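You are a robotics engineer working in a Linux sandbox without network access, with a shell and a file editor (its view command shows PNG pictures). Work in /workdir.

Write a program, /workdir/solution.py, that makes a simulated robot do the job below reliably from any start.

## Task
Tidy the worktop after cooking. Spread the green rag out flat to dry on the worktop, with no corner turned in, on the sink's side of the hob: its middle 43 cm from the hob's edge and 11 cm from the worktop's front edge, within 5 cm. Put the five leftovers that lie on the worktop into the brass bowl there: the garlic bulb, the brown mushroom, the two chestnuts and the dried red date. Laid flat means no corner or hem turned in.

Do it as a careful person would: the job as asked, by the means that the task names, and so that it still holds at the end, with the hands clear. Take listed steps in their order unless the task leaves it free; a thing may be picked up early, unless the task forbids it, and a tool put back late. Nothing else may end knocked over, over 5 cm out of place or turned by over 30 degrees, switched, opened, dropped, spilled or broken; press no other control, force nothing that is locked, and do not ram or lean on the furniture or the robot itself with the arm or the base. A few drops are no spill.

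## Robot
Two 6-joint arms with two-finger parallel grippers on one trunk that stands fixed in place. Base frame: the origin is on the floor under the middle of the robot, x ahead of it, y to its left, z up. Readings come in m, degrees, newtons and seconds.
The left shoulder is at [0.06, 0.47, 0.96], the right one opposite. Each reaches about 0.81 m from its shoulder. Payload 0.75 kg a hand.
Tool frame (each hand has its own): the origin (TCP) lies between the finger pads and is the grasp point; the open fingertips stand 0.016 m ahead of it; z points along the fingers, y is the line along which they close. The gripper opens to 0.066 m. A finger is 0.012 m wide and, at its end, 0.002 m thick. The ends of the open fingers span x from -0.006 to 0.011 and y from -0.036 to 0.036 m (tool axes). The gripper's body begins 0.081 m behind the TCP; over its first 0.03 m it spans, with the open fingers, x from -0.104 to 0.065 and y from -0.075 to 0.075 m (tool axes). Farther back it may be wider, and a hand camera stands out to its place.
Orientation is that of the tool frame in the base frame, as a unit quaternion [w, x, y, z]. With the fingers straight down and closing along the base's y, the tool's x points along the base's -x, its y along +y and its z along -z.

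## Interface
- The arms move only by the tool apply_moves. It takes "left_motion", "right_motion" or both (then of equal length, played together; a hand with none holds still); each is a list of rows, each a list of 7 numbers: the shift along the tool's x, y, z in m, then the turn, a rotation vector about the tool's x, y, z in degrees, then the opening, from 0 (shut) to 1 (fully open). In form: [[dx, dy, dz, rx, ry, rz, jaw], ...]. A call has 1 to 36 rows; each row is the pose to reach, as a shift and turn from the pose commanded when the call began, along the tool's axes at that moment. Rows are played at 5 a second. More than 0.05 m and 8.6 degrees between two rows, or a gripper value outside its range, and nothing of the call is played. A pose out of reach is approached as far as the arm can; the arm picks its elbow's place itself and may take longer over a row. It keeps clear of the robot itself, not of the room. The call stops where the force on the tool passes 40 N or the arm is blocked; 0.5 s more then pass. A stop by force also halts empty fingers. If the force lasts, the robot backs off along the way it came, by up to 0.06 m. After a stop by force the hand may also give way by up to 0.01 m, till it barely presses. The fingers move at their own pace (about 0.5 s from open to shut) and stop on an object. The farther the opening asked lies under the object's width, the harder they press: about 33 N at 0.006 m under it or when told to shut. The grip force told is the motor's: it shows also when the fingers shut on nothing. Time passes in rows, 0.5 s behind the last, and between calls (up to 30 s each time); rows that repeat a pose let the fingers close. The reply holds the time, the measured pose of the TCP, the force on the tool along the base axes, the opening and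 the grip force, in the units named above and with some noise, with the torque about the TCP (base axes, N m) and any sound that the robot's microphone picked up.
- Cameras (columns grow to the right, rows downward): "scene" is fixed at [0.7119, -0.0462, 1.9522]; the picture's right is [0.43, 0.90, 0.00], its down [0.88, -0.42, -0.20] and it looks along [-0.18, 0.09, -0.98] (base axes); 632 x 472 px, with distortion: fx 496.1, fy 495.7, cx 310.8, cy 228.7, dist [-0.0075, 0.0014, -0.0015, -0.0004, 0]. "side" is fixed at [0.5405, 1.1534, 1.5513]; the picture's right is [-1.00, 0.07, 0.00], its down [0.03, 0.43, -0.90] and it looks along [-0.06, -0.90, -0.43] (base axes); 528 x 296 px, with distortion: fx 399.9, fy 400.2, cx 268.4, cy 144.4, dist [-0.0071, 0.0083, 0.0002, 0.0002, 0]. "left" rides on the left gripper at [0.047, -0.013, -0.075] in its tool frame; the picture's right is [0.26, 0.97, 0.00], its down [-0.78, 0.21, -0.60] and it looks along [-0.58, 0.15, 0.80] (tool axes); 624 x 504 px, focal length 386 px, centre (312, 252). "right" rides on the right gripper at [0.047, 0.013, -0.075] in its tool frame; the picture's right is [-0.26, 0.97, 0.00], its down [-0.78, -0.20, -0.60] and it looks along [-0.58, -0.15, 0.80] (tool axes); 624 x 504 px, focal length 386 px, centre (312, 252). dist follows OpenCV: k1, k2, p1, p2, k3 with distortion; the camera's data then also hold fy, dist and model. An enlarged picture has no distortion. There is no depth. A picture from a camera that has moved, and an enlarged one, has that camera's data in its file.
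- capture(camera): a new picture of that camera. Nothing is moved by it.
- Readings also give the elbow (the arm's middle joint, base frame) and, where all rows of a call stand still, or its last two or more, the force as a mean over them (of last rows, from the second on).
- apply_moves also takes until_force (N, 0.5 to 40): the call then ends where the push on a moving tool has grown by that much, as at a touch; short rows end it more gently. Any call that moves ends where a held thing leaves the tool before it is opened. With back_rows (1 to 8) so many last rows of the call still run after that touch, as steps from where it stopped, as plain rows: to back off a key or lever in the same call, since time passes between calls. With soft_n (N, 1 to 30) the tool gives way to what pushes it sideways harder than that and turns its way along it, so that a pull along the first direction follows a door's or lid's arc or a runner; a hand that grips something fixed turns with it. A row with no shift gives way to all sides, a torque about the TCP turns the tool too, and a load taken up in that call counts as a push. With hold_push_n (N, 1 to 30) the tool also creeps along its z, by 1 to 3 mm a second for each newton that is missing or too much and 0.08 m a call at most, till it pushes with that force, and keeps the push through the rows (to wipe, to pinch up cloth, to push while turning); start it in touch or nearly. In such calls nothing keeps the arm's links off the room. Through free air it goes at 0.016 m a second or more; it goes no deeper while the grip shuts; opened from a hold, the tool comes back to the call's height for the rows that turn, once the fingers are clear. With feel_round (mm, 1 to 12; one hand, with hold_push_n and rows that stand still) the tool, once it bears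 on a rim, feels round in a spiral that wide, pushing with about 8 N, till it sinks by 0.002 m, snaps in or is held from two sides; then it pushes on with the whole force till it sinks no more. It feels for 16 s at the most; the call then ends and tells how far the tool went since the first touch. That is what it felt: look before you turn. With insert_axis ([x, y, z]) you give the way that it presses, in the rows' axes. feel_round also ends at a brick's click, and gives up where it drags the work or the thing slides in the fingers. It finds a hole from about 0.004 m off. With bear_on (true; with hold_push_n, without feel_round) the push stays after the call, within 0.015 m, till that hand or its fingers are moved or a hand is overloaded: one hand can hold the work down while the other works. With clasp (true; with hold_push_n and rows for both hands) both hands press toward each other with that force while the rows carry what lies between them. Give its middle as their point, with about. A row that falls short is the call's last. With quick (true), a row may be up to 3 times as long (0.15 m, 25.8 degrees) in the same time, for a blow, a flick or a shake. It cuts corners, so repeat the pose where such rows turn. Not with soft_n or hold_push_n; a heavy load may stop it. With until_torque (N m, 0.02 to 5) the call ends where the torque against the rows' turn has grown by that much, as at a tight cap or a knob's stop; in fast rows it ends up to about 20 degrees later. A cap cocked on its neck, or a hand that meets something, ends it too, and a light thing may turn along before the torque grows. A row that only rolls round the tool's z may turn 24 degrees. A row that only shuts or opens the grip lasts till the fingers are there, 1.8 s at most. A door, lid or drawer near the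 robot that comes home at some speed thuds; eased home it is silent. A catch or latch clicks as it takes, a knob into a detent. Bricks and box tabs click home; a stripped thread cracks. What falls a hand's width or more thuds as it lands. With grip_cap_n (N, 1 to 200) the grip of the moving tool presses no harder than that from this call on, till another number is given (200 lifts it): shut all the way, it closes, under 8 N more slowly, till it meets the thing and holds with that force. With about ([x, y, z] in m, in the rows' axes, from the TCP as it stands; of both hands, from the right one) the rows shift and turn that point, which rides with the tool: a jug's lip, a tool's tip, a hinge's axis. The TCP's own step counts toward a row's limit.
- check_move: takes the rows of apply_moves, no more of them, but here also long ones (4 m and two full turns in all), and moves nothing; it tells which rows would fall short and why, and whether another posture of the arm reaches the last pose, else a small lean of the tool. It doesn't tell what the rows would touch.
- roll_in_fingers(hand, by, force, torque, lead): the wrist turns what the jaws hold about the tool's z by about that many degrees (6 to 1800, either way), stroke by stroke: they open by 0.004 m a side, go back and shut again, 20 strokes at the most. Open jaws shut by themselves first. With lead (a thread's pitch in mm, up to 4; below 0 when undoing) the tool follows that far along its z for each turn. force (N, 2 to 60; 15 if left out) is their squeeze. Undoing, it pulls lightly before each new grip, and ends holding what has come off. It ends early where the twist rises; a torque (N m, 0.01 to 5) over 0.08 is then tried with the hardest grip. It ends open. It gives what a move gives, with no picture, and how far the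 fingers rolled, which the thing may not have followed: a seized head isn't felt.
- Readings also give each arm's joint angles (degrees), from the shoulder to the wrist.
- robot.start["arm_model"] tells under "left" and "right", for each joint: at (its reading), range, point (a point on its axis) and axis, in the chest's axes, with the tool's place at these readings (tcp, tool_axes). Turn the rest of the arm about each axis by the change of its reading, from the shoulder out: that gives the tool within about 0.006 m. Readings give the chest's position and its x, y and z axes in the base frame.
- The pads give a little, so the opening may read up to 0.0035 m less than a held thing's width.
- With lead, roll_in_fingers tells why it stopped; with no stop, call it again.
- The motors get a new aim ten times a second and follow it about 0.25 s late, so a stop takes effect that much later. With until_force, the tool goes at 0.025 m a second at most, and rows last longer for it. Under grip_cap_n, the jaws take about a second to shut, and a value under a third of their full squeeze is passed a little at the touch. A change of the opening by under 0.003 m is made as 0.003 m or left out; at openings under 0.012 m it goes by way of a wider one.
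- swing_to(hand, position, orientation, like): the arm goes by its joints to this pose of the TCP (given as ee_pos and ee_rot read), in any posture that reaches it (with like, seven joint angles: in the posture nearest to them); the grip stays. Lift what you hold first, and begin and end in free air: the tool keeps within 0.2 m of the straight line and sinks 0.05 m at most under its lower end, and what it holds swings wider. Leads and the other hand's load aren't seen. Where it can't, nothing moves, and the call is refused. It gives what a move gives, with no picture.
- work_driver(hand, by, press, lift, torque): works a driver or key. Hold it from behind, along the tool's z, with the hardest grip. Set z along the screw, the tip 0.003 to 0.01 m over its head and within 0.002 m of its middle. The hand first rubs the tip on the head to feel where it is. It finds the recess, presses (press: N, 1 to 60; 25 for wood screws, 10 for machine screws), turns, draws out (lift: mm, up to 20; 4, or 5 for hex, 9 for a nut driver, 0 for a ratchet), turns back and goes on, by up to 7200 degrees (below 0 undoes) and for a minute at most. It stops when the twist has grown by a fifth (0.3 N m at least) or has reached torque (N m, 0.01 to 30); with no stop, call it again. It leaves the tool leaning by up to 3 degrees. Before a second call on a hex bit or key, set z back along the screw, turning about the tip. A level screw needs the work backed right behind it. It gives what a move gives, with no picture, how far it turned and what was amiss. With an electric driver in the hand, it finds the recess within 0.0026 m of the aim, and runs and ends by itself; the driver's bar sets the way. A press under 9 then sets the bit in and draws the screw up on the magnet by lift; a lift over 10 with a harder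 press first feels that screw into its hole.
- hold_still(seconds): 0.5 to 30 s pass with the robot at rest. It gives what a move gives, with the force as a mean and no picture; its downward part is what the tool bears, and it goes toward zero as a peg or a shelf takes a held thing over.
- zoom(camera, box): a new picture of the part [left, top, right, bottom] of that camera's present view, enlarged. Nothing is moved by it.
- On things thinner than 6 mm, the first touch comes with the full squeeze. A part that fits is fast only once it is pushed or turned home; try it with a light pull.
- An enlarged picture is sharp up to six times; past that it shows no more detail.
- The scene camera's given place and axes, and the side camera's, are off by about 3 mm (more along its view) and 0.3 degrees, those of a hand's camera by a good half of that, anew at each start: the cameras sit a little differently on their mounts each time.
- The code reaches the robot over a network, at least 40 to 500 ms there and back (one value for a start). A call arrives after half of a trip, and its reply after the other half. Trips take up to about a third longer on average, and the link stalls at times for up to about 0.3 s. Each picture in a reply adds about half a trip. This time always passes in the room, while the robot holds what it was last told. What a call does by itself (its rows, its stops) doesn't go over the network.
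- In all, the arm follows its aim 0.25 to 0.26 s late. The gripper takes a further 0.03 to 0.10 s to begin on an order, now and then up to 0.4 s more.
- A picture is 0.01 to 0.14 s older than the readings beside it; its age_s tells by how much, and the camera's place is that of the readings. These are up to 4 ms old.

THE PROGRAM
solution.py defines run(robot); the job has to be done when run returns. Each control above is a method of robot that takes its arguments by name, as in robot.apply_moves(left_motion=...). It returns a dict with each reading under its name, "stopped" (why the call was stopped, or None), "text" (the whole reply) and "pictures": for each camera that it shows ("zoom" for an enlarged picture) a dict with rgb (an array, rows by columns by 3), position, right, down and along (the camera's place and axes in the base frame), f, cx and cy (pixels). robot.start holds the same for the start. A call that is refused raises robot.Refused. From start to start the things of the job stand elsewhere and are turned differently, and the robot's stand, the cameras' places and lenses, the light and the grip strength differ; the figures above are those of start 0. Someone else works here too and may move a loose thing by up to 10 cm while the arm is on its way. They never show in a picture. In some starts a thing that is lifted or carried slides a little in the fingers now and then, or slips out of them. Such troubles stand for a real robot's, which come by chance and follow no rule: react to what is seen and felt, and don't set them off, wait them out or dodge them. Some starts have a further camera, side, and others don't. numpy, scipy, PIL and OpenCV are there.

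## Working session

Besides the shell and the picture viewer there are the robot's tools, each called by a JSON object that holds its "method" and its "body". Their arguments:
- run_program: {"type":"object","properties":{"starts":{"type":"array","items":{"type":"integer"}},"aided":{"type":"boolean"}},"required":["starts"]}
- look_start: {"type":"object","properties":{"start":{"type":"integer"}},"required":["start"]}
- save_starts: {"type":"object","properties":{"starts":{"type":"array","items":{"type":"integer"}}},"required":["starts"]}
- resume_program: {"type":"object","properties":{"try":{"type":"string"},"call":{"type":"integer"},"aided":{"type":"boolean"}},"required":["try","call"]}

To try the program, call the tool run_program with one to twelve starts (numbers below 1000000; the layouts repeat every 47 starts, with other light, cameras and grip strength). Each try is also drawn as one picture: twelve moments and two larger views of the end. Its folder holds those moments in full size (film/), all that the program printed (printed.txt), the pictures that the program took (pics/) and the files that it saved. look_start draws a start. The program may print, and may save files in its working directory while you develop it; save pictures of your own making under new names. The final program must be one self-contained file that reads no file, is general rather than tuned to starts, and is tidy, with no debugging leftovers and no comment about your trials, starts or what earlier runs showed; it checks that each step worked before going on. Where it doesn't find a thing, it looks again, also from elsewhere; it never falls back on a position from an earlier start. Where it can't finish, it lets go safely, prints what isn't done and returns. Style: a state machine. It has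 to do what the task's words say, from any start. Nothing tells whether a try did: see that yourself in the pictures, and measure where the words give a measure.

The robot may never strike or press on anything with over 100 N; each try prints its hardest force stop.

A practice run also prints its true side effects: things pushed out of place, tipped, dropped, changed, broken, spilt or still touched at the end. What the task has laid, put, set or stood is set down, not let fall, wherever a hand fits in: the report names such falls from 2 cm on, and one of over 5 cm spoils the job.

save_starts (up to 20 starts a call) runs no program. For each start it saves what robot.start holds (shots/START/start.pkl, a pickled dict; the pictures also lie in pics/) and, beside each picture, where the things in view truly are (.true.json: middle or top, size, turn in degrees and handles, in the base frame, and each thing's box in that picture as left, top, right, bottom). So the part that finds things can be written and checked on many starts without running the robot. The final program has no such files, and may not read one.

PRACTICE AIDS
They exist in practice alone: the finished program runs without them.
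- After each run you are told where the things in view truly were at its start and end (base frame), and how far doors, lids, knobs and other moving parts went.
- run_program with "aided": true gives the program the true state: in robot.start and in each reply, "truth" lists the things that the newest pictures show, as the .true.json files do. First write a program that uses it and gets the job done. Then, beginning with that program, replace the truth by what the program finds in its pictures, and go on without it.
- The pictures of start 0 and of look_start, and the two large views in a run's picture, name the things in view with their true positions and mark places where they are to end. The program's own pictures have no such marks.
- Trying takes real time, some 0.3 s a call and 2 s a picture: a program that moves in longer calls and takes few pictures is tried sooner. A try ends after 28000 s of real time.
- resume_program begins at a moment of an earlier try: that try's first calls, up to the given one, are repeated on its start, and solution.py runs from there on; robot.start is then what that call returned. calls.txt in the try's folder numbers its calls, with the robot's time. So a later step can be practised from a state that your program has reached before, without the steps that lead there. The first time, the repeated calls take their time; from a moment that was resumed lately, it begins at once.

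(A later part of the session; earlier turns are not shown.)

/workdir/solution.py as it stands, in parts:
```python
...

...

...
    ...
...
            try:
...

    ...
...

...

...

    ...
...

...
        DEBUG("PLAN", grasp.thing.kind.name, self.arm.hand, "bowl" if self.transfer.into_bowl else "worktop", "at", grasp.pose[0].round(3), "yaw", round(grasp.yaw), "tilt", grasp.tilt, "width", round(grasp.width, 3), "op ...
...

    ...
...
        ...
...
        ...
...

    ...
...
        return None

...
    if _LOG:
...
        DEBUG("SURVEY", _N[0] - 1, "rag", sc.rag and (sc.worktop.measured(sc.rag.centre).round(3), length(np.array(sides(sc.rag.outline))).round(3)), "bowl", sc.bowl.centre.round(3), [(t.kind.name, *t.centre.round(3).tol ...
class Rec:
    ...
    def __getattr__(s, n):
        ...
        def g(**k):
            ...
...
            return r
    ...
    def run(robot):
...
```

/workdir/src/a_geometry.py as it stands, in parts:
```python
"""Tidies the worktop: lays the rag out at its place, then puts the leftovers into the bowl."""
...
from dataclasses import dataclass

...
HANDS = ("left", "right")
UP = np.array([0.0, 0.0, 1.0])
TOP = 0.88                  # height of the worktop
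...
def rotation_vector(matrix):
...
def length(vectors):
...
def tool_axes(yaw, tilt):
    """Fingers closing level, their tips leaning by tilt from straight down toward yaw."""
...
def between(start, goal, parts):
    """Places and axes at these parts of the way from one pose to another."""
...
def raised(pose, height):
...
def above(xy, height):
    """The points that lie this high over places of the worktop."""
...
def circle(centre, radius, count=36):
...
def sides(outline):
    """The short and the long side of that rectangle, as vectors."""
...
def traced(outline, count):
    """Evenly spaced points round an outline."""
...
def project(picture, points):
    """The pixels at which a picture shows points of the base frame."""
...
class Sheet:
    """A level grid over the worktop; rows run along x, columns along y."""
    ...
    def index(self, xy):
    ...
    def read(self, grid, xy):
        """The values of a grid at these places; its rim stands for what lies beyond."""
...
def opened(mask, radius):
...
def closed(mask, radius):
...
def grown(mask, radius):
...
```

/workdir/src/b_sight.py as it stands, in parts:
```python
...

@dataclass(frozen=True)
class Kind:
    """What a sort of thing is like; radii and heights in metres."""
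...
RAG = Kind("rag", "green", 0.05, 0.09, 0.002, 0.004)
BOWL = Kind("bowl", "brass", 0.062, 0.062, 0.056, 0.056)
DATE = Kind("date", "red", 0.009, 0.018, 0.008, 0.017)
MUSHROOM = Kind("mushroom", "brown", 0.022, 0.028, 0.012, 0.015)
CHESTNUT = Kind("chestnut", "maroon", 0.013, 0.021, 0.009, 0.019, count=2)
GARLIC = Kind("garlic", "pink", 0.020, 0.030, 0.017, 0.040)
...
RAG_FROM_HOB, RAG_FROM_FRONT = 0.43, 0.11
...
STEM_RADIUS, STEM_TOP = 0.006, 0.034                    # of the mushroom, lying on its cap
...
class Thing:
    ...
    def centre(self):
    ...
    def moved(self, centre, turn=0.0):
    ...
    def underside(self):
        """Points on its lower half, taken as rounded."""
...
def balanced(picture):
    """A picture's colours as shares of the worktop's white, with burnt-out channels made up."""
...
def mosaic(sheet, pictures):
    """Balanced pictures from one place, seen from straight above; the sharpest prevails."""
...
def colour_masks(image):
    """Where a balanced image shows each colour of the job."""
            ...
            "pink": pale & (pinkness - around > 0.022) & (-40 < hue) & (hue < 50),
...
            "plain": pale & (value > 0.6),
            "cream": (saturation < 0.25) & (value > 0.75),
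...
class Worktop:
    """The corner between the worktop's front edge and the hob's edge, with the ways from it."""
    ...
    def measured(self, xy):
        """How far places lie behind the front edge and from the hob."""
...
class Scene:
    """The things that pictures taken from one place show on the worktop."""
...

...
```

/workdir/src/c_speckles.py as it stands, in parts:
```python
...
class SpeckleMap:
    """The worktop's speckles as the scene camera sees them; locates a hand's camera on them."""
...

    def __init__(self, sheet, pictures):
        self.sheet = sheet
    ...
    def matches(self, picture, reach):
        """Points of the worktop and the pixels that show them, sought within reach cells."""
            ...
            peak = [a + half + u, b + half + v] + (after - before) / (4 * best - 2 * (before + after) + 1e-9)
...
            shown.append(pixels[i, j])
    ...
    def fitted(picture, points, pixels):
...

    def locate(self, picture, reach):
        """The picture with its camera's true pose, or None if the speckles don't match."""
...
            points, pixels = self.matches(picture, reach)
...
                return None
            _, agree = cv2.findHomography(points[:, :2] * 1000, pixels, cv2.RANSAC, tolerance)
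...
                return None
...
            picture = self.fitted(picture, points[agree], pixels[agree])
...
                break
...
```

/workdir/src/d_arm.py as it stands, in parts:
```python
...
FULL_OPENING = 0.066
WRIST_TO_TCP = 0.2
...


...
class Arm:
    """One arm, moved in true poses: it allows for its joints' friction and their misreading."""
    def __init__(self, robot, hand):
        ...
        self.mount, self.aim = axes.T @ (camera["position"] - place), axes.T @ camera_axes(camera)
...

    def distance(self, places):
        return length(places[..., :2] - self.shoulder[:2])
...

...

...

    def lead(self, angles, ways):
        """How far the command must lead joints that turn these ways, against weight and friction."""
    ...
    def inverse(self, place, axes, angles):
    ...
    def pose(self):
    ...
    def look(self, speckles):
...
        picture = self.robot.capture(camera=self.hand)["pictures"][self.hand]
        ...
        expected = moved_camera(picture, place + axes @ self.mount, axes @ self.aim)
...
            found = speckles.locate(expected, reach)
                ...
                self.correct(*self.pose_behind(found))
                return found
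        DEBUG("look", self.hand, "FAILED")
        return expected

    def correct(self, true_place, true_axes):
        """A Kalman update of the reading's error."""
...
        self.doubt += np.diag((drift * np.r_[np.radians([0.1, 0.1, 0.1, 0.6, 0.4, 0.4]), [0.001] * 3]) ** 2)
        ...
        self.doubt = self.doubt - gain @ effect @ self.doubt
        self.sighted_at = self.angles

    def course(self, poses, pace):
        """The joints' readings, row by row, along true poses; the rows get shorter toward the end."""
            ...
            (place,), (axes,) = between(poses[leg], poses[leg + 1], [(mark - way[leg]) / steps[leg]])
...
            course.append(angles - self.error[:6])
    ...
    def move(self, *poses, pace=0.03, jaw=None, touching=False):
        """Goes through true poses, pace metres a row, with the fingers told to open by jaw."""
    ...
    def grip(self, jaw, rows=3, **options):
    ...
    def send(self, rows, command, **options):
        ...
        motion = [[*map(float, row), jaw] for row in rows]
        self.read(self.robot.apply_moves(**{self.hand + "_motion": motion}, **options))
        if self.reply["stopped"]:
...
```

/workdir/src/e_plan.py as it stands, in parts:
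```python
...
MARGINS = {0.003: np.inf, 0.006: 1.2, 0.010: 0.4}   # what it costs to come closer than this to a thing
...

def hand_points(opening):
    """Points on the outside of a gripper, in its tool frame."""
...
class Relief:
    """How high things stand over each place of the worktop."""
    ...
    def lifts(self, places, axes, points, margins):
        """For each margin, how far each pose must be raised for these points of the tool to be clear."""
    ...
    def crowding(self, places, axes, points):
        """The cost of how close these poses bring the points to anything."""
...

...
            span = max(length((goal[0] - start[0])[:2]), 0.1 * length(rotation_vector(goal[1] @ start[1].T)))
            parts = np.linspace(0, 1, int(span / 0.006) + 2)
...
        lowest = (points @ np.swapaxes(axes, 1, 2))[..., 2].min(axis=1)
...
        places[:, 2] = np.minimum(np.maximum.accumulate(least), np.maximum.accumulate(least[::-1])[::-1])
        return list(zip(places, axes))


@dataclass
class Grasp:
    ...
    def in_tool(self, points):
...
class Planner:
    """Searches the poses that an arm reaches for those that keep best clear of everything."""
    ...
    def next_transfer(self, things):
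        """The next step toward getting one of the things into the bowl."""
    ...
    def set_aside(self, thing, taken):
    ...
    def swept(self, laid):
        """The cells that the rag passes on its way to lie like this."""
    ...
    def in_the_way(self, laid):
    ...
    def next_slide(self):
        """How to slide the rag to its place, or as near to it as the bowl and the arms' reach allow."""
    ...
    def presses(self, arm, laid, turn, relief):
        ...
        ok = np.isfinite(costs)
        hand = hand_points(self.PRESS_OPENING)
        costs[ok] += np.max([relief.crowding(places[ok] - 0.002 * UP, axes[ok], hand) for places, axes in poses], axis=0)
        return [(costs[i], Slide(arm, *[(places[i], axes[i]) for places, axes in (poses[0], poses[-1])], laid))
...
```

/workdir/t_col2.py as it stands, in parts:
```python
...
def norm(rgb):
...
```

```bash
cd /workdir && cat > src/f_job.py <<'EOF'

# ---------------------------------------------------------------- the job, state by state

class Tidying:
    """A state machine: each state does one step, checks it and returns the next state."""

    MOST_ROUNDS = 30
    ORDER = (DATE, CHESTNUT, MUSHROOM, GARLIC)

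    def __init__(self, robot):
        self.robot = robot
        self.arms = [Arm(robot, hand) for hand in HANDS]
        self.worktop = self.sheet = self.scene = self.speckles = None
        self.arm = self.slide = self.transfer = None
        self.rounds = self.slides = 0
        self.delivered = Counter()

    def run(self):
        state = self.begin
        while state is not None:
            DEBUG("STATE", state.__name__)
            try:
                state = state()
            except (Halted, self.robot.Refused) as trouble:
                print(f"Stopped in {state.__name__}: {trouble}")
                state = self.recover

    @staticmethod
    def rest_pose(arm):
        side = np.sign(arm.shoulder[1])
        return np.array([0.25, 0.25 * side, 1.08]), tool_axes(-30 * side, 0)

    def zoomed(self, picture, corners):
        pixels = project(picture, above(corners, 0))
        size = picture["rgb"].shape[1::-1]
        area = np.clip([pixels.min(axis=0), pixels.max(axis=0)], 0, size).astype(int)
        return self.robot.zoom(camera="scene", box=area.ravel().tolist())["pictures"]["zoom"]

    def travel(self, goal, jaw):
        """Takes the empty hand to a pose, over everything that could lie in its way."""
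        route = Relief(self.scene).route([self.arm.pose, goal], hand_points(jaw), 0.02)
        self.arm.move(*route, goal, pace=0.04, jaw=jaw)

    def hover(self, pose, jaw, thing):
        """Goes over a pose, takes its bearings there and tells whether the thing is still in place."""
        self.travel((pose[0] + 0.035 * UP - 0.04 * pose[1][:, 2], pose[1]), jaw)
        picture = self.arm.look(self.speckles)
        return still_there(thing, picture)

    def descend(self, pose, touching=False):
        self.arm.move(raised(pose, 0.03), raised(pose, 0.012), pace=0.012)
        self.arm.move(pose, pace=0.005, touching=touching)
        DEBUG("descend miss", ((self.arm.pose[0] - pose[0]) * 1000).round(1))

    # States

    def begin(self):
        for arm in self.arms:
            arm.move(self.rest_pose(arm), pace=0.04)
        return self.survey

    def survey(self):
        picture = self.robot.capture(camera="scene")["pictures"]["scene"]
        if self.worktop is None:
            self.worktop = Worktop(picture)
            corners = self.worktop.area((-0.04, 0.33), (-0.08, 0.8))
            self.sheet = Sheet(corners.min(axis=0), corners.max(axis=0))
        pictures = [picture] + [self.zoomed(picture, self.worktop.area((-0.025, 0.25), (start, start + 0.27)))
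                                for start in (-0.02, 0.23, 0.48)]
        self.scene = Scene(self.worktop, self.sheet, pictures)
        self.speckles = SpeckleMap(self.sheet, pictures)
        SHOW(self.scene, pictures)
        if self.rounds == 0:
            for arm in self.arms:
                arm.look(self.speckles)
        return self.decide

    def decide(self):
        self.rounds += 1
        self.slide = self.transfer = None
        if self.rounds > self.MOST_ROUNDS:
            return self.finish
        scene, planner = self.scene, Planner(self.scene, self.arms)
        if self.rag_miss() > (0.015 if self.slides < 2 else 0.035) and self.slides < 6:
            slide = planner.next_slide()
            blockers = planner.in_the_way(slide.laid) if slide else []
            if blockers:
                self.transfer = planner.set_aside(blockers[0], planner.swept(slide.laid))
            elif slide:
                self.slide = slide
                return self.slide_rag
        if self.transfer is None:
            self.transfer = planner.next_transfer(sorted(scene.loose, key=lambda thing: self.ORDER.index(thing.kind)))
        return self.pick if self.transfer else self.finish

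    def rag_miss(self):
        return length(self.scene.rag.centre - self.worktop.place(RAG_FROM_FRONT, RAG_FROM_HOB))

    def slide_rag(self):
        slide, self.arm = self.slide, self.slide.arm
        DEBUG("PLAN slide", slide.start[0].round(3), slide.end[0].round(3), "tilt", np.degrees(np.arccos(-slide.end[1][2, 2])).round())
        if self.hover(slide.start, Planner.PRESS_OPENING, self.scene.rag):
            self.slides += 1
            self.descend(raised(slide.start, -0.003), touching=True)
            self.arm.move(raised(slide.end, -0.003), pace=0.012, touching=True)
            DEBUG("slide miss", ((self.arm.pose[0] - slide.end[0]) * 1000).round(1))
        return self.withdraw

    def pick(self):
        grasp, self.arm = self.transfer.grasp, self.transfer.grasp.arm
        DEBUG("PLAN", grasp.thing.kind.name, self.arm.hand, "bowl" if self.transfer.into_bowl else "worktop", "at", grasp.pose[0].round(3), "yaw", round(grasp.yaw), "tilt", grasp.tilt, "width", round(grasp.width, 3), "open", round(grasp.opening, 3), "cost", round(grasp.cost, 1), round(self.transfer.cost, 1), "release", self.transfer.release[0].round(3), "tilt", np.degrees(np.arccos(-self.transfer.release[1][2, 2])).round())
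        if not self.hover(grasp.pose, grasp.opening, grasp.thing):
            return self.withdraw
        self.descend(grasp.pose)
        self.arm.grip(0.0, grip_cap_n=GRIP_FORCE)
        if not self.arm.holds():
            print(f"The {grasp.thing.kind.name} isn't between the fingers.")
            return self.recover
        grasp.pose, grasp.width = self.arm.pose, self.arm.opening + 0.002
        return self.carry

    def carry(self):
        arm, grasp, release = self.arm, self.transfer.grasp, self.transfer.release
        points = np.vstack([hand_points(grasp.width), grasp.in_tool(grasp.thing.underside())])
        lowest = (release[0] + points @ release[1].T)[:, 2].min() - TOP
        goal = raised(release, max(0.012, (BOWL.height + 0.008 - lowest) * self.transfer.into_bowl))
        # The way leads in from the front edge at once, so that nothing is carried over the drop.
        (place,), (axes,) = between(arm.pose, release, [0.3])
        inward = max(0.0, (0.075 if self.transfer.into_bowl else 0.04) - self.worktop.measured(place[:2])[0])
        via = arm.within_reach(above(place[:2] + inward * self.worktop.inward, 0.02), axes), axes
        relief = Relief(self.scene, without=[grasp.thing])
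        route = relief.route([arm.pose, via, (above(goal[0][:2], 0.02), goal[1])], points, 0.012)
        arm.move(*route, goal, pace=0.02)
        return self.place if arm.holds() else self.recover

    def place(self):
        arm, transfer = self.arm, self.transfer
        picture = arm.look(self.speckles)
        if transfer.into_bowl and not still_there(self.scene.bowl, picture):
            print("The bowl has been moved.")
        arm.move(raised(transfer.release, 0.008), pace=0.01)
        arm.move(transfer.release, pace=0.004, touching=True)
        DEBUG("place miss", ((self.arm.pose[0] - transfer.release[0]) * 1000).round(1))
        arm.grip(transfer.grasp.loosened)
        self.delivered[transfer.grasp.thing.kind] += transfer.into_bowl
        return self.withdraw

    def recover(self):
        self.arm.grip(min(self.arm.opening + 0.015, FULL_OPENING))
        return self.withdraw

    def withdraw(self):
        arm = self.arm
        place, axes = arm.pose
        up = arm.within_reach(above(place[:2], max(0.09, place[2] - TOP + 0.03)), axes), axes
        rest = self.rest_pose(arm)
        arm.move(raised((place, axes), 0.02), up, pace=0.015)
        arm.move(rest, pace=0.04)
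        return self.survey

    def finish(self):
        print("rag off by", self.rag_miss(), "left:", [thing.kind.name for thing in self.scene.loose], "in bowl:", [thing.kind.name for thing in self.scene.gathered])
        return None


def run(robot):
    Tidying(robot).run()
EOF
python3 - <<'EOF'
s=open('/workdir/src/a_geometry.py').read()
s=s.replace("from dataclasses import dataclass, replace","from collections import Counter\nfrom dataclasses import dataclass")
open('/workdir/src/a_geometry.py','w').write(s)

s=open('/workdir/src/b_sight.py').read()
s+='''

def still_there(thing, picture):
    """Whether a picture shows a thing's colour just inside its outline, where nothing dark hides it."""
    masks = colour_masks(np.float32(balanced(picture)))
    own = masks[thing.kind.colour] if thing.kind in (RAG, GARLIC) else ~masks["pale"] & ~masks["dark"] | masks[thing.kind.colour]
    rays = traced(thing.outline, 60) - thing.centre
    points = thing.centre + rays * (1 - 0.005 / length(rays))[:, None]
    pixels = project(picture, above(points, thing.base + thing.kind.waist)).round().astype(int)
    columns, rows = pixels[np.all((pixels >= 0) & (pixels < own.shape[::-1]), axis=1)].T
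    shown, hidden = closed(own, 6)[rows, columns], grown(opened(masks["dark"], 8), 4)[rows, columns]
    DEBUG("still there", thing.kind.name, len(rows), shown.sum(), (~shown & ~hidden).sum())
    return (~shown & ~hidden).sum() <= 0.3 * len(rows)
'''
s=s.replace('''            "plain": pale & (value > 0.6),''','''            "pale": pale,
            "plain": pale & (value > 0.6),''')
open('/workdir/src/b_sight.py','w').write(s)

s=open('/workdir/src/c_speckles.py').read()
a=s.index('    def locate(')
s=s[:a]+'''    def locate(self, picture, reach):
        """The picture with its camera's true pose, or None if the speckles don't match."""
        for reach, tolerance in ((reach, 8), (8, 3), (6, 2.5)):
            points, pixels = self.matches(picture, reach)
            if len(points) < 16:
                return None
            _, agree = cv2.findHomography(points[:, :2] * 1000, pixels, cv2.RANSAC, tolerance)
            if agree is None or agree.sum() < 12:
                return None
            before, agree = picture, agree.ravel() > 0
            picture = self.fitted(picture, points[agree], pixels[agree])
            DEBUG("   locate", reach, len(points), agree.sum(), (length(picture["position"] - before["position"]) * 1000).round(1))
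            if tolerance < 8 and length(picture["position"] - before["position"]) < 0.001:
                break
        return picture if agree.sum() >= max(30, 0.7 * len(points)) else None
'''
s=s.replace("points.append(above(self.sheet.place(peak), 0))","points.append(above(self.sheet.place(peak), 0.0))")
open('/workdir/src/c_speckles.py','w').write(s)

s=open('/workdir/src/d_arm.py').read()
s=s.replace('''WRIST_TO_TCP = 0.2
''','''WRIST_TO_TCP = 0.2
GRIP_FORCE = 12
''')
s=s.replace('''"""Corrects the arm's pose from its camera; gives the picture and whether that worked."""''','''"""Corrects the arm's pose from its camera, and gives the picture."""''')
s=s.replace("for reach in (18, 50):","for reach in (50,) if self.sighted_at is None else (14, 40):")
s=s.replace("return found, True","return found").replace("return expected, False","return expected")
s=s.replace("        self.sighted_at = self.angles\n\n    def distance","        self.sighted_at = None\n\n    def distance")
s=s.replace("drift = 0.3 + min(1.0, np.linalg.norm(self.angles - self.sighted_at))","drift = 0.0 if self.sighted_at is None else 0.3 + min(1.0, length(self.angles - self.sighted_at))")
s=s.replace('''    def lead(self, angles, ways):''','''    def within_reach(self, place, axes):
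        """The place, drawn level toward the shoulder if the arm would be too straight there."""
        wrist = place - WRIST_TO_TCP * axes[:, 2] - self.shoulder
        beyond = max(0.0, 1 - np.sqrt(0.598 ** 2 - wrist[2] ** 2) / length(wrist[:2]))
        return place - beyond * wrist * [1, 1, 0]

    def holds(self):
        return self.jaw == 0 and self.opening > 0.004

    def lead(self, angles, ways):''')
s=s.replace("angles = self.inverse(place - self.error[6:], axes, angles)","angles = self.inverse(self.within_reach(place - self.error[6:], axes), axes, angles)")
open('/workdir/src/d_arm.py','w').write(s)

s=open('/workdir/src/e_plan.py').read()
a=s.index('    def route(');b=s.index('@dataclass\nclass Grasp')
s=s[:a]+'''    def route(self, poses, points, height):
        """The way through these poses, raised where it must be to keep the points high and clear."""
        legs, way = [], [0.0]
        for start, goal in zip(poses, poses[1:]):
            span = max(length((goal[0] - start[0])[:2]), 0.1 * length(rotation_vector(goal[1] @ start[1].T)))
            parts = np.linspace(0, 1, int(span / 0.006) + 2)
            legs.append(between(start, goal, parts))
            way += list(way[-1] + span * parts)
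        (places, axes), way = map(np.concatenate, zip(*legs)), np.array(way[1:])
        lowest = (points @ np.swapaxes(axes, 1, 2))[..., 2].min(axis=1)
        least = np.max([places[:, 2], places[:, 2] + self.lifts(places, axes, points, [0.012])[0], TOP + height - lowest], axis=0)
        least = np.max(least - 1.5 * np.abs(way - way[:, None]), axis=1)
        places[:, 2] = np.minimum(np.maximum.accumulate(least), np.maximum.accumulate(least[::-1])[::-1])
        return list(zip(places, axes))


'''+s[b:]
s=s.replace("TILTS = np.arange(0, 49, 4)","TILTS = np.arange(0, 57, 4)").replace("hand_points(self.PRESS_OPENING) - [0, 0, 0]","hand_points(self.PRESS_OPENING)")
s=s.replace("relief.crowding(places[ok] - 0.003 * UP, axes[ok], hand)","relief.crowding(places[ok] - 0.002 * UP, axes[ok], hand)")
open('/workdir/src/e_plan.py','w').write(s)
EOF
cat > src/z_debug.py <<'EOF'


import pickle, os, traceback
np.set_printoptions(suppress=True, linewidth=220)
_LOG = []
def DEBUG(*a):
    if _LOG: print(*a, file=_LOG[0], flush=True)
    elif os.environ.get("DBG"): print(*a)
def draw(sc, pics, tag):
    im = np.clip(mosaic(sc.sheet, pics) * 200, 0, 255).astype(np.uint8)[:, :, ::-1].copy()
    def poly(o, c, h):
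        o = o + (o - sc.eye[:2]) * h / (sc.eye[2] - TOP - h)
        cv2.polylines(im, [sc.sheet.index(o)[:, ::-1].astype(np.int32)], True, c, 1)
    for t in [sc.bowl, sc.rag] + sc.loose + sc.gathered:
        if t is not None:
            poly(t.outline, {'date': (255, 255, 0), 'chestnut': (0, 255, 255), 'mushroom': (255, 0, 0), 'garlic': (0, 0, 255)}.get(t.kind.name, (0, 255, 0)), t.base + t.kind.waist)
            if t.stem is not None: poly(circle(t.stem, .006), (0, 0, 255), STEM_TOP + t.base)
    poly(circle(sc.worktop.place(.11, .43), .004), (255, 0, 255), 0)
    im = im[::-1, ::-1][70:].copy(); cv2.putText(im, str(tag), (5, 25), 0, 0.9, (0, 0, 255), 2); return im
_N = [0]
def SHOW(sc, pics):
    if _LOG:
        cv2.imwrite(f"survey{_N[0]:02d}.jpg", draw(sc, pics, _N[0])); _N[0] += 1
        DEBUG("SURVEY", _N[0] - 1, "rag", sc.rag and (sc.worktop.measured(sc.rag.centre).round(3), length(np.array(sides(sc.rag.outline))).round(3)), "bowl", sc.bowl.centre.round(3), [(t.kind.name, *t.centre.round(3).tolist()) for t in sc.loose], "in:", [t.kind.name for t in sc.gathered])
class Rec:
    def __init__(s, robot):
        s._r = robot; s.start = robot.start; s.Refused = robot.Refused; s.log = [("start", {}, robot.start)]
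    def __getattr__(s, n):
        f = getattr(s._r, n)
        def g(**k):
            r = f(**k); q = dict(r)
            q["pictures"] = {c: dict(p, rgb=cv2.imencode(".webp", p["rgb"], [cv2.IMWRITE_WEBP_QUALITY, 101])[1] if False else None) for c, p in r.get("pictures", {}).items()}
            s.log.append((n, k, q)); DEBUG(f"  [{len(s.log) - 1} {n}]") if n != "apply_moves" and n != "zoom" else None
            return r
        return g
if "run" in globals():
    _run = run
    def run(robot):
        _LOG.append(open("debug.txt", "w")); rec = Rec(robot)
        try: _run(rec)
        except Exception: DEBUG(traceback.format_exc()); raise
        finally: pickle.dump(rec.log, open("log.pkl", "wb"))
EOF
sed -i 's/^def draw(sc,pics,tag):/def draw0(sc,pics,tag):/' t_see.py
sed -i 's/order=\[GARLIC,MUSHROOM,CHESTNUT,DATE\]/order=Tidying.ORDER/' t_plan.py
./mk.sh; python3 t_plan.py 0 2 26 34
```

```text
0 [0.01 0.01] 1s mush:lw t32 c0.9/4.9 @[ 32 326] | rag t32 press[ -3 -30] sh[0 0] | date:rB t0 c0.1/2.0 h11 | ches:rB t44 c2.1/4.7 h26 | ches:rB t52 c3.5/6.7 h31 | mush:rB t40 c2.2/5.7 h37 | garl:rB t16 c0.6/4.9 h45
2 [ 0.01 -0.1 ] 1s mush:rw t40 c1.9/3.7 @[68 74] | rag t52 press[-12 -19] sh[0 0] | date:rB t0 c0.1/1.5 h9 | ches:rB t32 c1.0/3.2 h25 | ches:rB t20 c0.5/2.7 h24 | mush:rB t0 c0.1/2.7 h34 | garl:rB t4 c0.6/3.9 h39
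26 [0.05 0.  ] 1s mush:lw t40 c1.2/7.0 @[ 32 326] | rag t40 press[-13 -29] sh[0 0] | date:rB t0 c0.1/2.9 h16 | ches:rB t52 c2.9/6.0 h27 | mush:rB t52 c2.7/5.5 h23 | garl:rB t16 c0.9/4.9 h45 | ches:lB t20 c0.6/9.3 h63
34 [ 0.06 -0.05] 1s mush:rw t52 c3.4/6.0 @[68 86] | rag t52 press[-11  -9] sh[0 0] | date:rB t12 c0.5/2.3 h13 | ches:rB t40 c2.2/4.3 h19 | ches:rB t52 c2.6/5.8 h29 | mush:rB t8 c0.1/3.3 h37 | garl:rB t12 c0.7/4.9 h45
```

{"method": "run_program", "body": {"starts": [5], "aided": true}}

```text
start 5: the program ran to its end; ended at 338 s after 170 calls; force stops 0; side effects: none; picture: runs/007_start5/film.png
truly, at the start (base frame, m): green rag middle [0.56, 0.299, 0.881], its own corners [[0.495, 0.359, 0.881], [0.528, 0.216, 0.881], [0.625, 0.239, 0.881], [0.591, 0.381, 0.881]], 100% lying open; worktop top [0.64, -0.1, 0.88], turned -90.0 degrees; dried jujube middle [0.485, -0.275, 0.888], turned -90.0 degrees; brass bowl middle [0.515, -0.114, 0.908], turned -90.0 degrees; garlic bulb middle [0.594, -0.235, 0.898], turned -138.0 degrees; shiitake mushroom middle [0.518, 0.016, 0.897], turned -2.0 degrees; chestnut middle [0.485, 0.075, 0.89], turned -90.0 degrees; chestnut middle [0.485, 0.13, 0.89], turned -90.0 degrees
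truly, at the end (base frame, m): green rag middle [0.57, 0.23, 0.881], its own corners [[0.503, 0.288, 0.881], [0.542, 0.145, 0.881], [0.637, 0.172, 0.881], [0.598, 0.313, 0.881]], 100% lying open; worktop top [0.64, -0.1, 0.88], turned -90.0 degrees; dried jujube middle [0.516, -0.103, 0.892], turned -35.0 degrees; brass bowl middle [0.515, -0.114, 0.908], turned -90.0 degrees; garlic bulb middle [0.525, -0.093, 0.924], turned -117.0 degrees; shiitake mushroom middle [0.507, -0.13, 0.912], turned 25.0 degrees; chestnut middle [0.492, -0.103, 0.899], turned -104.0 degrees; chestnut middle [0.537, -0.107, 0.896], turned -110.0 degrees
truly, parts that move: top kitchen drawer slides from 0 (shut) to 400 (open) mm: 0 at the start, 0 to 0 on the way, 0 at the end; tap lever turns from 0 (shut) to 55 (open) degrees: 0 at the start, 0 to 0 on the way, 0 at the end
The bowl has been moved.
rag off by 0.14353310183492057 left: [] in bowl: ['mushroom', 'garlic']
```

```bash
cd /workdir && grep -v -e '^   locate' -e '^  \[' runs/007_start5/debug.txt | sed -e 's/  */ /g' | cut -c1-230 | sed -n '1,12p;24,62p'
```

```text
STATE begin
move left 10 t 2.8 miss mm [-0.3 0.8 -0.1] ways [-1 -1 1 0 -1 -1] travel [-10.7 -25.3 38.3 0.1 -13.7 -40.5] excess [ 0.12 0.19 -0.21 0.13 0.08 -0.08] F [7.2, -10.4, 6.8] jaw 0.066 0.0
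move right 9 t 5.5 miss mm [-0.4 0.3 -0.6] ways [-1 -1 1 0 -1 -1] travel [-10.3 -21.8 33.7 -0.1 -12.6 -40.1] excess [-0.19 0.13 -0.25 0.31 0.3 -0.39] F [7.3, 11.4, 8.3] jaw 0.066 0.0
STATE survey
SURVEY 0 rag (array([0.088, 0.643]), array([0.102, 0.15 ], dtype=float32)) bowl [ 0.517 -0.115] [('date', 0.487, -0.277), ('mushroom', 0.521, 0.015), ('chestnut', 0.486, 0.13), ('chestnut', 0.486, 0.074), ('garlic', 0.597, -0.235)
look left [0.2455 0.2407 1.0825] surprise mm [-4.2 -9.9 2.8] deg [ 4.6 -3.1 -2.4]
look right [ 0.2535 -0.2596 1.0776] surprise mm [ 3.9 -8.9 -1.3] deg [-0. 2.1 -1. ]
STATE decide
STATE pick
PLAN mushroom right worktop at [0.516 0.013 0.916] yaw 22 tilt 36 width 0.012 open 0.036 cost 1.3 2.9 release [ 0.526 -0.235 0.916] tilt 36.0
move right 14 t 15.3 miss mm [0.4 0.8 2. ] ways [ 1 1 -1 -1 -1 1] travel [ 5. 53. -49.7 -21.6 -35.4 19.5] excess [-0.04 -0.07 0.42 -0.02 -0.07 -0.06] F [-16.1, -23.2, -4.1] jaw 0.036 0.0
look right [0.4959 0.0084 0.9878] surprise mm [0.4 3.5 2.9] deg [-0.2 -0.1 -0.1]
place miss [ 0. -0.4 1.5]
grip right 0.025500000000000002 t 33.9 jaw 0.0255 0.1
STATE withdraw
move right 7 t 36.2 miss mm [-0.2 0.1 -0.7] ways [-1 -1 -1 1 1 -1] travel [-0. -4.4 -5. 0.2 9.7 -0.7] excess [ 0.19 -0.12 0.15 -0.13 -0.32 0.55] F [-0.5, -0.2, -10.2] jaw 0.0255 0.0
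move right 12 t 39.6 miss mm [-0.6 -0.5 -0.2] ways [ 1 -1 -1 1 1 1] travel [ 23.7 -25.5 1.1 0.1 60. 21.1] excess [-0.07 0.21 -0.14 0.05 0.11 -0.18] F [-0.3, -1.6, -10.3] jaw 0.0255 0.1
STATE survey
SURVEY 1 rag (array([0.088, 0.643]), array([0.102, 0.15 ], dtype=float32)) bowl [ 0.517 -0.115] [('date', 0.487, -0.277), ('mushroom', 0.531, -0.234), ('chestnut', 0.486, 0.13), ('chestnut', 0.486, 0.074), ('garlic', 0.597, -0.235
STATE decide
STATE slide_rag
PLAN slide [0.565 0.27 0.902] [0.58 0.058 0.902] tilt 32.0
move left 13 t 46.8 miss mm [-0.4 -0.3 -1.4] ways [-1 1 -1 1 -1 -1] travel [-27.1 29. -7.7 -2.4 -48.6 -23.7] excess [-0.02 -0.16 0.07 -0.05 -0.19 0.24] F [-14.8, 3.7, -0.7] jaw 0.05 0.0
look left [0.5434 0.2814 0.9674] surprise mm [-1.6 4. -2.7] deg [-0.4 0.1 0.4]
still there rag 31 31 0
move left 8 t 50.2 miss mm [-0.4 -1. -0.8] ways [ 1 1 1 1 -1 1] travel [ 0.3 8.2 -0.8 0.6 -7.6 0.4] excess [-0.08 -0.24 0.12 -0.26 -0.28 -0.1 ] F [3.0, -0.9, 6.3] jaw 0.05 0.1
move left 4 t 51.9 miss mm [ 0.2 -1.2 2.4] ways [ 1 1 1 1 -1 -1] travel [ 0. 0.7 0.9 -0.1 -2. -0.3] excess [-0.11 -0.01 0.17 -0.2 -0.25 0.13] F [2.5, -0.4, 7.9] jaw 0.05 0.1
descend miss [ 0.1 -1.2 2.5]
move left 20 t 56.9 miss mm [ 1.1 -1.1 5. ] ways [ 1 1 -1 -1 1 1] travel [ 17. 26. -47.2 -2.9 21.2 5.8] excess [ 0.04 0.01 0.85 -0.29 -0.5 -0. ] F [-21.3, 18.6, -2.1] jaw 0.05 0.1
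slide miss [ 1.1 -1.1 2.1]
STATE withdraw
move left 8 t 59.5 miss mm [ -1.1 -1. -14.8] ways [ 1 1 -1 1 1 -1] travel [ 0.2 1. -12.1 0.1 12.2 -0.4] excess [-0.13 -0.87 -0.83 0.06 0.63 0. ] F [-7.4, 5.7, -7.0] jaw 0.05 0.0
move left 15 t 63.4 miss mm [-0.6 1.6 -1. ] ways [ 1 -1 1 1 1 1] travel [ 10.1 -63.2 65.8 1.3 28.3 16.3] excess [-0.12 0.51 -0.72 0.27 0.55 -0.46] F [9.3, -8.4, 4.5] jaw 0.05 0.1
STATE survey
SURVEY 2 rag (array([0.092, 0.605]), array([0.101, 0.151], dtype=float32)) bowl [ 0.517 -0.115] [('date', 0.487, -0.277), ('mushroom', 0.531, -0.234), ('chestnut', 0.486, 0.13), ('chestnut', 0.486, 0.074), ('garlic', 0.596, -0.235
STATE decide
STATE slide_rag
PLAN slide [0.569 0.232 0.902] [0.58 0.058 0.902] tilt 32.0
move left 13 t 70.3 miss mm [-0. -1.1 -0.4] ways [-1 1 -1 1 -1 -1] travel [-23. 31.2 -12.7 -2.1 -49.9 -15.1] excess [-0.1 -0.19 0.27 -0.03 -0.26 0.13] F [-14.2, 6.6, -0.8] jaw 0.05 0.0
look left [0.5494 0.2383 0.9711] surprise mm [-0.1 -0.4 0.3] deg [-0. -0. -0.]
still there rag 28 28 0
move left 8 t 73.8 miss mm [-1. -0.5 0.8] ways [-1 1 1 -1 -1 1] travel [-0.3 7.3 0.4 -0.1 -8. 0.3] excess [-0.1 0.12 -0.3 -0.21 0.03 -0.08] F [2.5, -1.1, 6.2] jaw 0.05 0.0
move left 4 t 75.5 miss mm [ 1. -0.1 2.4] ways [-1 1 1 -1 -1 1] travel [-0. 1. 0.5 -0.5 -1.7 0.2] excess [-0.06 0.27 -0.17 -0.1 0.09 -0.25] F [2.3, -0.9, 8.3] jaw 0.05 0.0
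descend miss [ 1. -0.1 2.5]
move left 17 t 79.9 miss mm [ 0.1 -0.8 5.2] ways [ 1 1 -1 1 1 -1] travel [ 13.1 22.2 -40.9 1.1 18.5 -1.5] excess [-0.03 0.4 0.12 -0.06 -0.1 0.07] F [-21.8, 18.4, -2.8] jaw 0.05 0.1
slide miss [ 0.1 -0.7 2.3]
STATE withdraw
move left 8 t 82.4 miss mm [ 0.1 -1.8 -4.4] ways [ 1 1 -1 1 1 -1] travel [ 0.1 1. -13.9 0.5 13.3 -0.8] excess [-0.09 -1.08 1.39 -0.24 -0.74 0.35] F [-16.4, 13.7, -6.6] jaw 0.05 0.1
move left 15 t 86.4 miss mm [-0.6 1.9 -1. ] ways [ 1 -1 1 1 1 1] travel [ 10. -62.7 66.7 1.1 27.8 16.4] excess [-0.01 0.45 -0.65 0.19 0.34 -0.16] F [8.1, -7.4, 2.7] jaw 0.05 0.1
STATE survey
SURVEY 3 rag (array([0.094, 0.595]), array([0.102, 0.15 ], dtype=float32)) bowl [ 0.517 -0.115] [('date', 0.486, -0.277), ('mushroom', 0.531, -0.234), ('chestnut', 0.486, 0.13), ('chestnut', 0.486, 0.074), ('garlic', 0.596, -0.235
```

View /workdir/runs/007_start5/film.png

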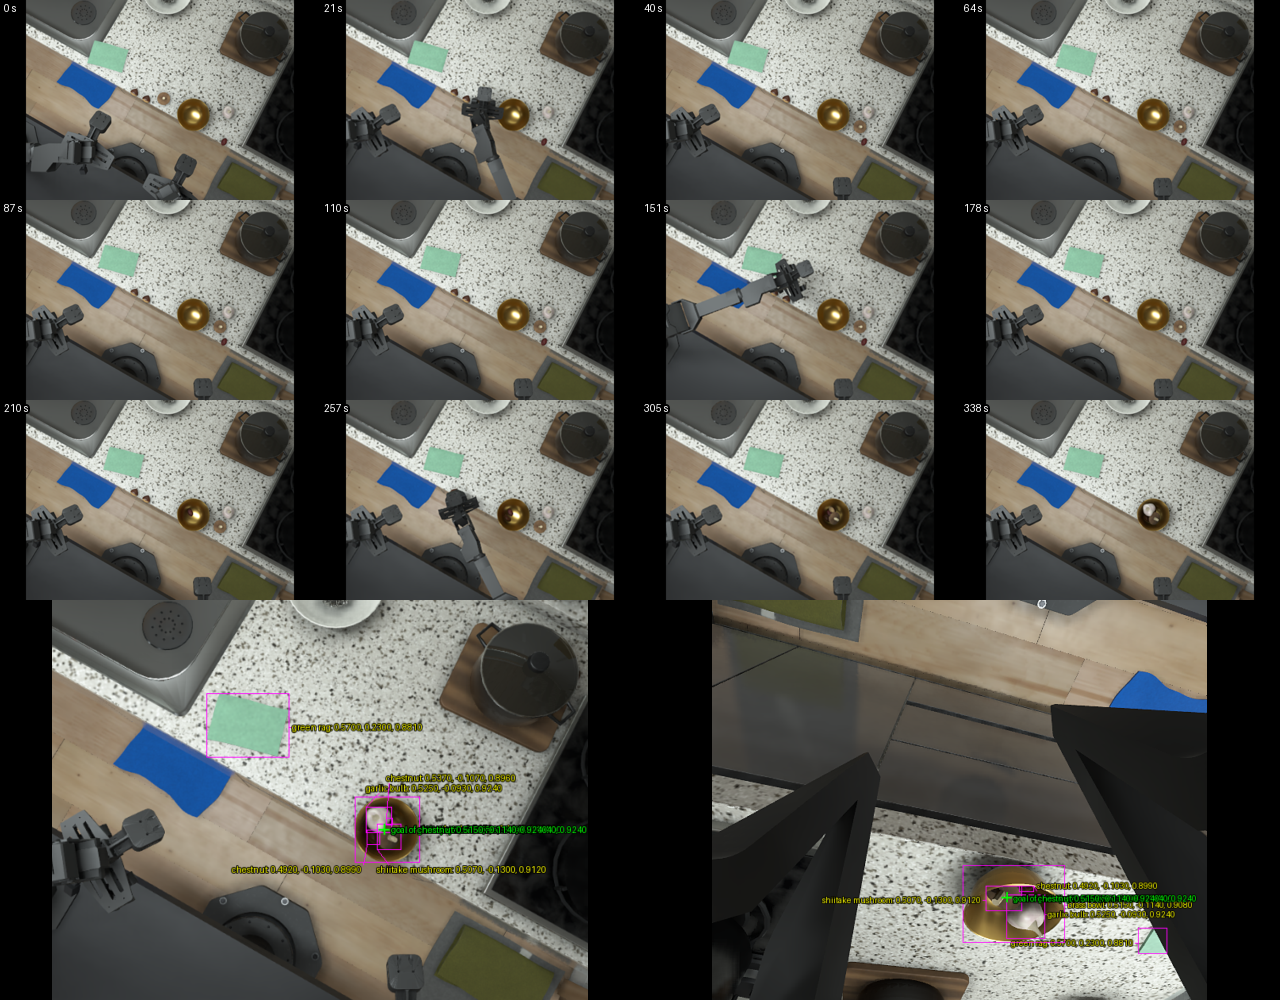

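```bash
cd /workdir && ls && wc -l src/*.py && cat mk.sh && cat src/a_geometry.py
```

```text
__pycache__
exp
geo.py
kin.py
lib.py
mk.sh
montage.py
pics
reg.py
runs
shots
solution.py
src
start0
t_col.py
t_col2.py
t_fr.py
t_fr2.py
t_fr3.py
t_fr4.py
t_h.py
t_mos.py
t_plan.py
t_reg.py
t_reg2.py
t_see.py
t_shape.py
t_tips.py
t_w.py
v
  190 src/a_geometry.py
  238 src/b_sight.py
   79 src/c_speckles.py
  192 src/d_arm.py
  295 src/e_plan.py
  167 src/f_job.py
   42 src/z_debug.py
 1203 total
#!/bin/bash
# development build: the library parts, the debugging helpers and one experiment
cd /workdir; cat $(ls src/[a-y]_*.py) src/z_debug.py "$@" > solution.py; python3 -m py_compile solution.py
"""Tidies the worktop: lays the rag out at its place, then puts the leftovers into the bowl."""
from collections import Counter
from dataclasses import dataclass

import cv2
import numpy as np
from scipy.optimize import least_squares
from scipy.spatial.transform import Rotation

HANDS = ("left", "right")
UP = np.array([0.0, 0.0, 1.0])
TOP = 0.88                  # height of the worktop


# ---------------------------------------------------------------- geometry

def rotation(vector):
    return Rotation.from_rotvec(vector).as_matrix()


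def rotation_vector(matrix):
    return Rotation.from_matrix(matrix).as_rotvec()


def heading(degrees):
    return np.stack([np.cos(np.radians(degrees)), np.sin(np.radians(degrees))], axis=-1)


def bearing(way):
    return np.degrees(np.arctan2(way[..., 1], way[..., 0]))


def length(vectors):
    return np.linalg.norm(vectors, axis=-1)


def combinations(*choices):
    return [grid.ravel() for grid in np.meshgrid(*choices, indexing="ij")]


def tool_axes(yaw, tilt):
    """Fingers closing level, their tips leaning by tilt from straight down toward yaw."""
    yaw, tilt = np.radians(np.broadcast_arrays(yaw, tilt))
    y = np.stack([-np.sin(yaw), np.cos(yaw), 0 * yaw], axis=-1)
    z = np.stack([np.sin(tilt) * np.cos(yaw), np.sin(tilt) * np.sin(yaw), -np.cos(tilt)], axis=-1)
    return np.stack([np.cross(y, z), y, z], axis=-1)


def between(start, goal, parts):
    """Places and axes at these parts of the way from one pose to another."""
    turn = rotation_vector(goal[1] @ start[1].T)
    return start[0] + np.outer(parts, goal[0] - start[0]), rotation(np.outer(parts, turn)) @ start[1]


def raised(pose, height):
    return pose[0] + height * UP, pose[1]


def above(xy, height):
    """The points that lie this high over places of the worktop."""
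    return np.concatenate([xy, np.broadcast_to(TOP + np.asarray(height), np.shape(xy)[:-1])[..., None]], axis=-1)


def circle(centre, radius, count=36):
    return centre + radius * heading(np.arange(count) * 360 / count)


def hull(points):
    return cv2.convexHull(np.asarray(points, np.float32))[:, 0].astype(float)


def centroid(outline):
    moments = cv2.moments(np.float32(1000 * outline))
    return np.array([moments["m10"], moments["m01"]]) / moments["m00"] / 1000


def box(outline):
    """The corners of the smallest rectangle round an outline."""
    return cv2.boxPoints(cv2.minAreaRect(np.float32(1000 * outline))) / 1000.0


def sides(outline):
    """The short and the long side of that rectangle, as vectors."""
    return sorted(np.diff(box(outline)[:3], axis=0), key=length)


def traced(outline, count):
    """Evenly spaced points round an outline."""
    loop = np.vstack([outline, outline[:1]])
    way = np.r_[0, np.cumsum(np.linalg.norm(np.diff(loop, axis=0), axis=1))]
    return np.stack([np.interp(np.arange(count) * way[-1] / count, way, part) for part in loop.T], axis=1)


def camera_axes(picture):
    return np.stack([picture["right"], picture["down"], picture["along"]], axis=1)


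def moved_camera(picture, position, axes):
    return dict(picture, position=position, right=axes[:, 0], down=axes[:, 1], along=axes[:, 2])


def project(picture, points):
    """The pixels at which a picture shows points of the base frame."""
    local = (np.asarray(points, float) - picture["position"]) @ camera_axes(picture)
    depth = np.maximum(local[..., 2], 1e-3)
    x, y = local[..., 0] / depth, local[..., 1] / depth
    if picture.get("dist") is not None:
        k1, k2, p1, p2, k3 = picture["dist"]
        r = x * x + y * y
        gain = 1 + r * (k1 + r * (k2 + r * k3))
        x, y = (x * gain + 2 * p1 * x * y + p2 * (r + 2 * x * x),
                y * gain + 2 * p2 * x * y + p1 * (r + 2 * y * y))
    return np.stack([picture["cx"] + picture["f"] * x,
                     picture["cy"] + picture.get("fy", picture["f"]) * y], axis=-1)


class Sheet:
    """A level grid over the worktop; rows run along x, columns along y."""

    def __init__(self, low, high, cell=0.001):
        self.low, self.cell = np.array(low, float), cell
        counts = np.round((np.array(high) - self.low) / cell).astype(int)
        self.xy = self.place(np.moveaxis(np.indices(counts), 0, -1))
        self.points = np.dstack([self.xy, np.full(counts, TOP)])

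    def place(self, index):
        return self.low + self.cell * np.asarray(index, float)

    def index(self, xy):
        return np.round((np.asarray(xy) - self.low) / self.cell).astype(int)

    def read(self, grid, xy):
        """The values of a grid at these places; its rim stands for what lies beyond."""
        index = self.index(xy)
        return grid[index[..., 0].clip(0, grid.shape[0] - 1), index[..., 1].clip(0, grid.shape[1] - 1)]

    def filled(self, outline):
        mask = np.zeros(self.xy.shape[:2], np.uint8)
        return cv2.fillConvexPoly(mask, self.index(outline)[:, ::-1].astype(np.int32), 1) > 0

    def distances(self, xy):
        return np.hypot(self.xy[..., 0] - xy[0], self.xy[..., 1] - xy[1])

    def view(self, picture, image):
        """An image of the picture's seen from straight above, where it is valid, and the pixels used."""
        pixels = project(picture, self.points).astype(np.float32)
        seen = np.all((pixels > 1) & (pixels < np.array(image.shape[1::-1]) - 2), axis=-1)
        return cv2.remap(image, pixels, None, cv2.INTER_LINEAR), seen, pixels


def disc(radius):
    return cv2.getStructuringElement(cv2.MORPH_ELLIPSE, (2 * radius + 1, 2 * radius + 1))


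def opened(mask, radius):
    return cv2.morphologyEx(mask.astype(np.uint8), cv2.MORPH_OPEN, disc(radius)) > 0


def closed(mask, radius):
    return cv2.morphologyEx(mask.astype(np.uint8), cv2.MORPH_CLOSE, disc(radius)) > 0


def grown(mask, radius):
    return cv2.dilate(mask.astype(np.uint8), disc(radius)) > 0


def depths(mask):
    """How many cells deep each cell lies in a mask."""
    return cv2.distanceTransform(mask.astype(np.uint8), cv2.DIST_L2, cv2.DIST_MASK_PRECISE)


def largest(mask):
    count, labels, stats, _ = cv2.connectedComponentsWithStats(mask.astype(np.uint8))
    return labels == 1 + np.argmax(stats[1:, cv2.CC_STAT_AREA]) if count > 1 else mask


def best_match(mask, pattern):
    """The cell at which a pattern of weights gathers most of a mask, and how much."""
    score = cv2.filter2D(mask.astype(np.float32), -1, pattern.astype(np.float32), borderType=cv2.BORDER_CONSTANT)
    plateau = largest(score > score.max() - 0.03)
    return np.argwhere(plateau).mean(axis=0), score.max()


def blurred(image, sigma):
    return cv2.GaussianBlur(np.asarray(image, np.float32), (0, 0), sigma)


def gray(picture):
    return cv2.cvtColor(picture["rgb"], cv2.COLOR_RGB2GRAY)
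```

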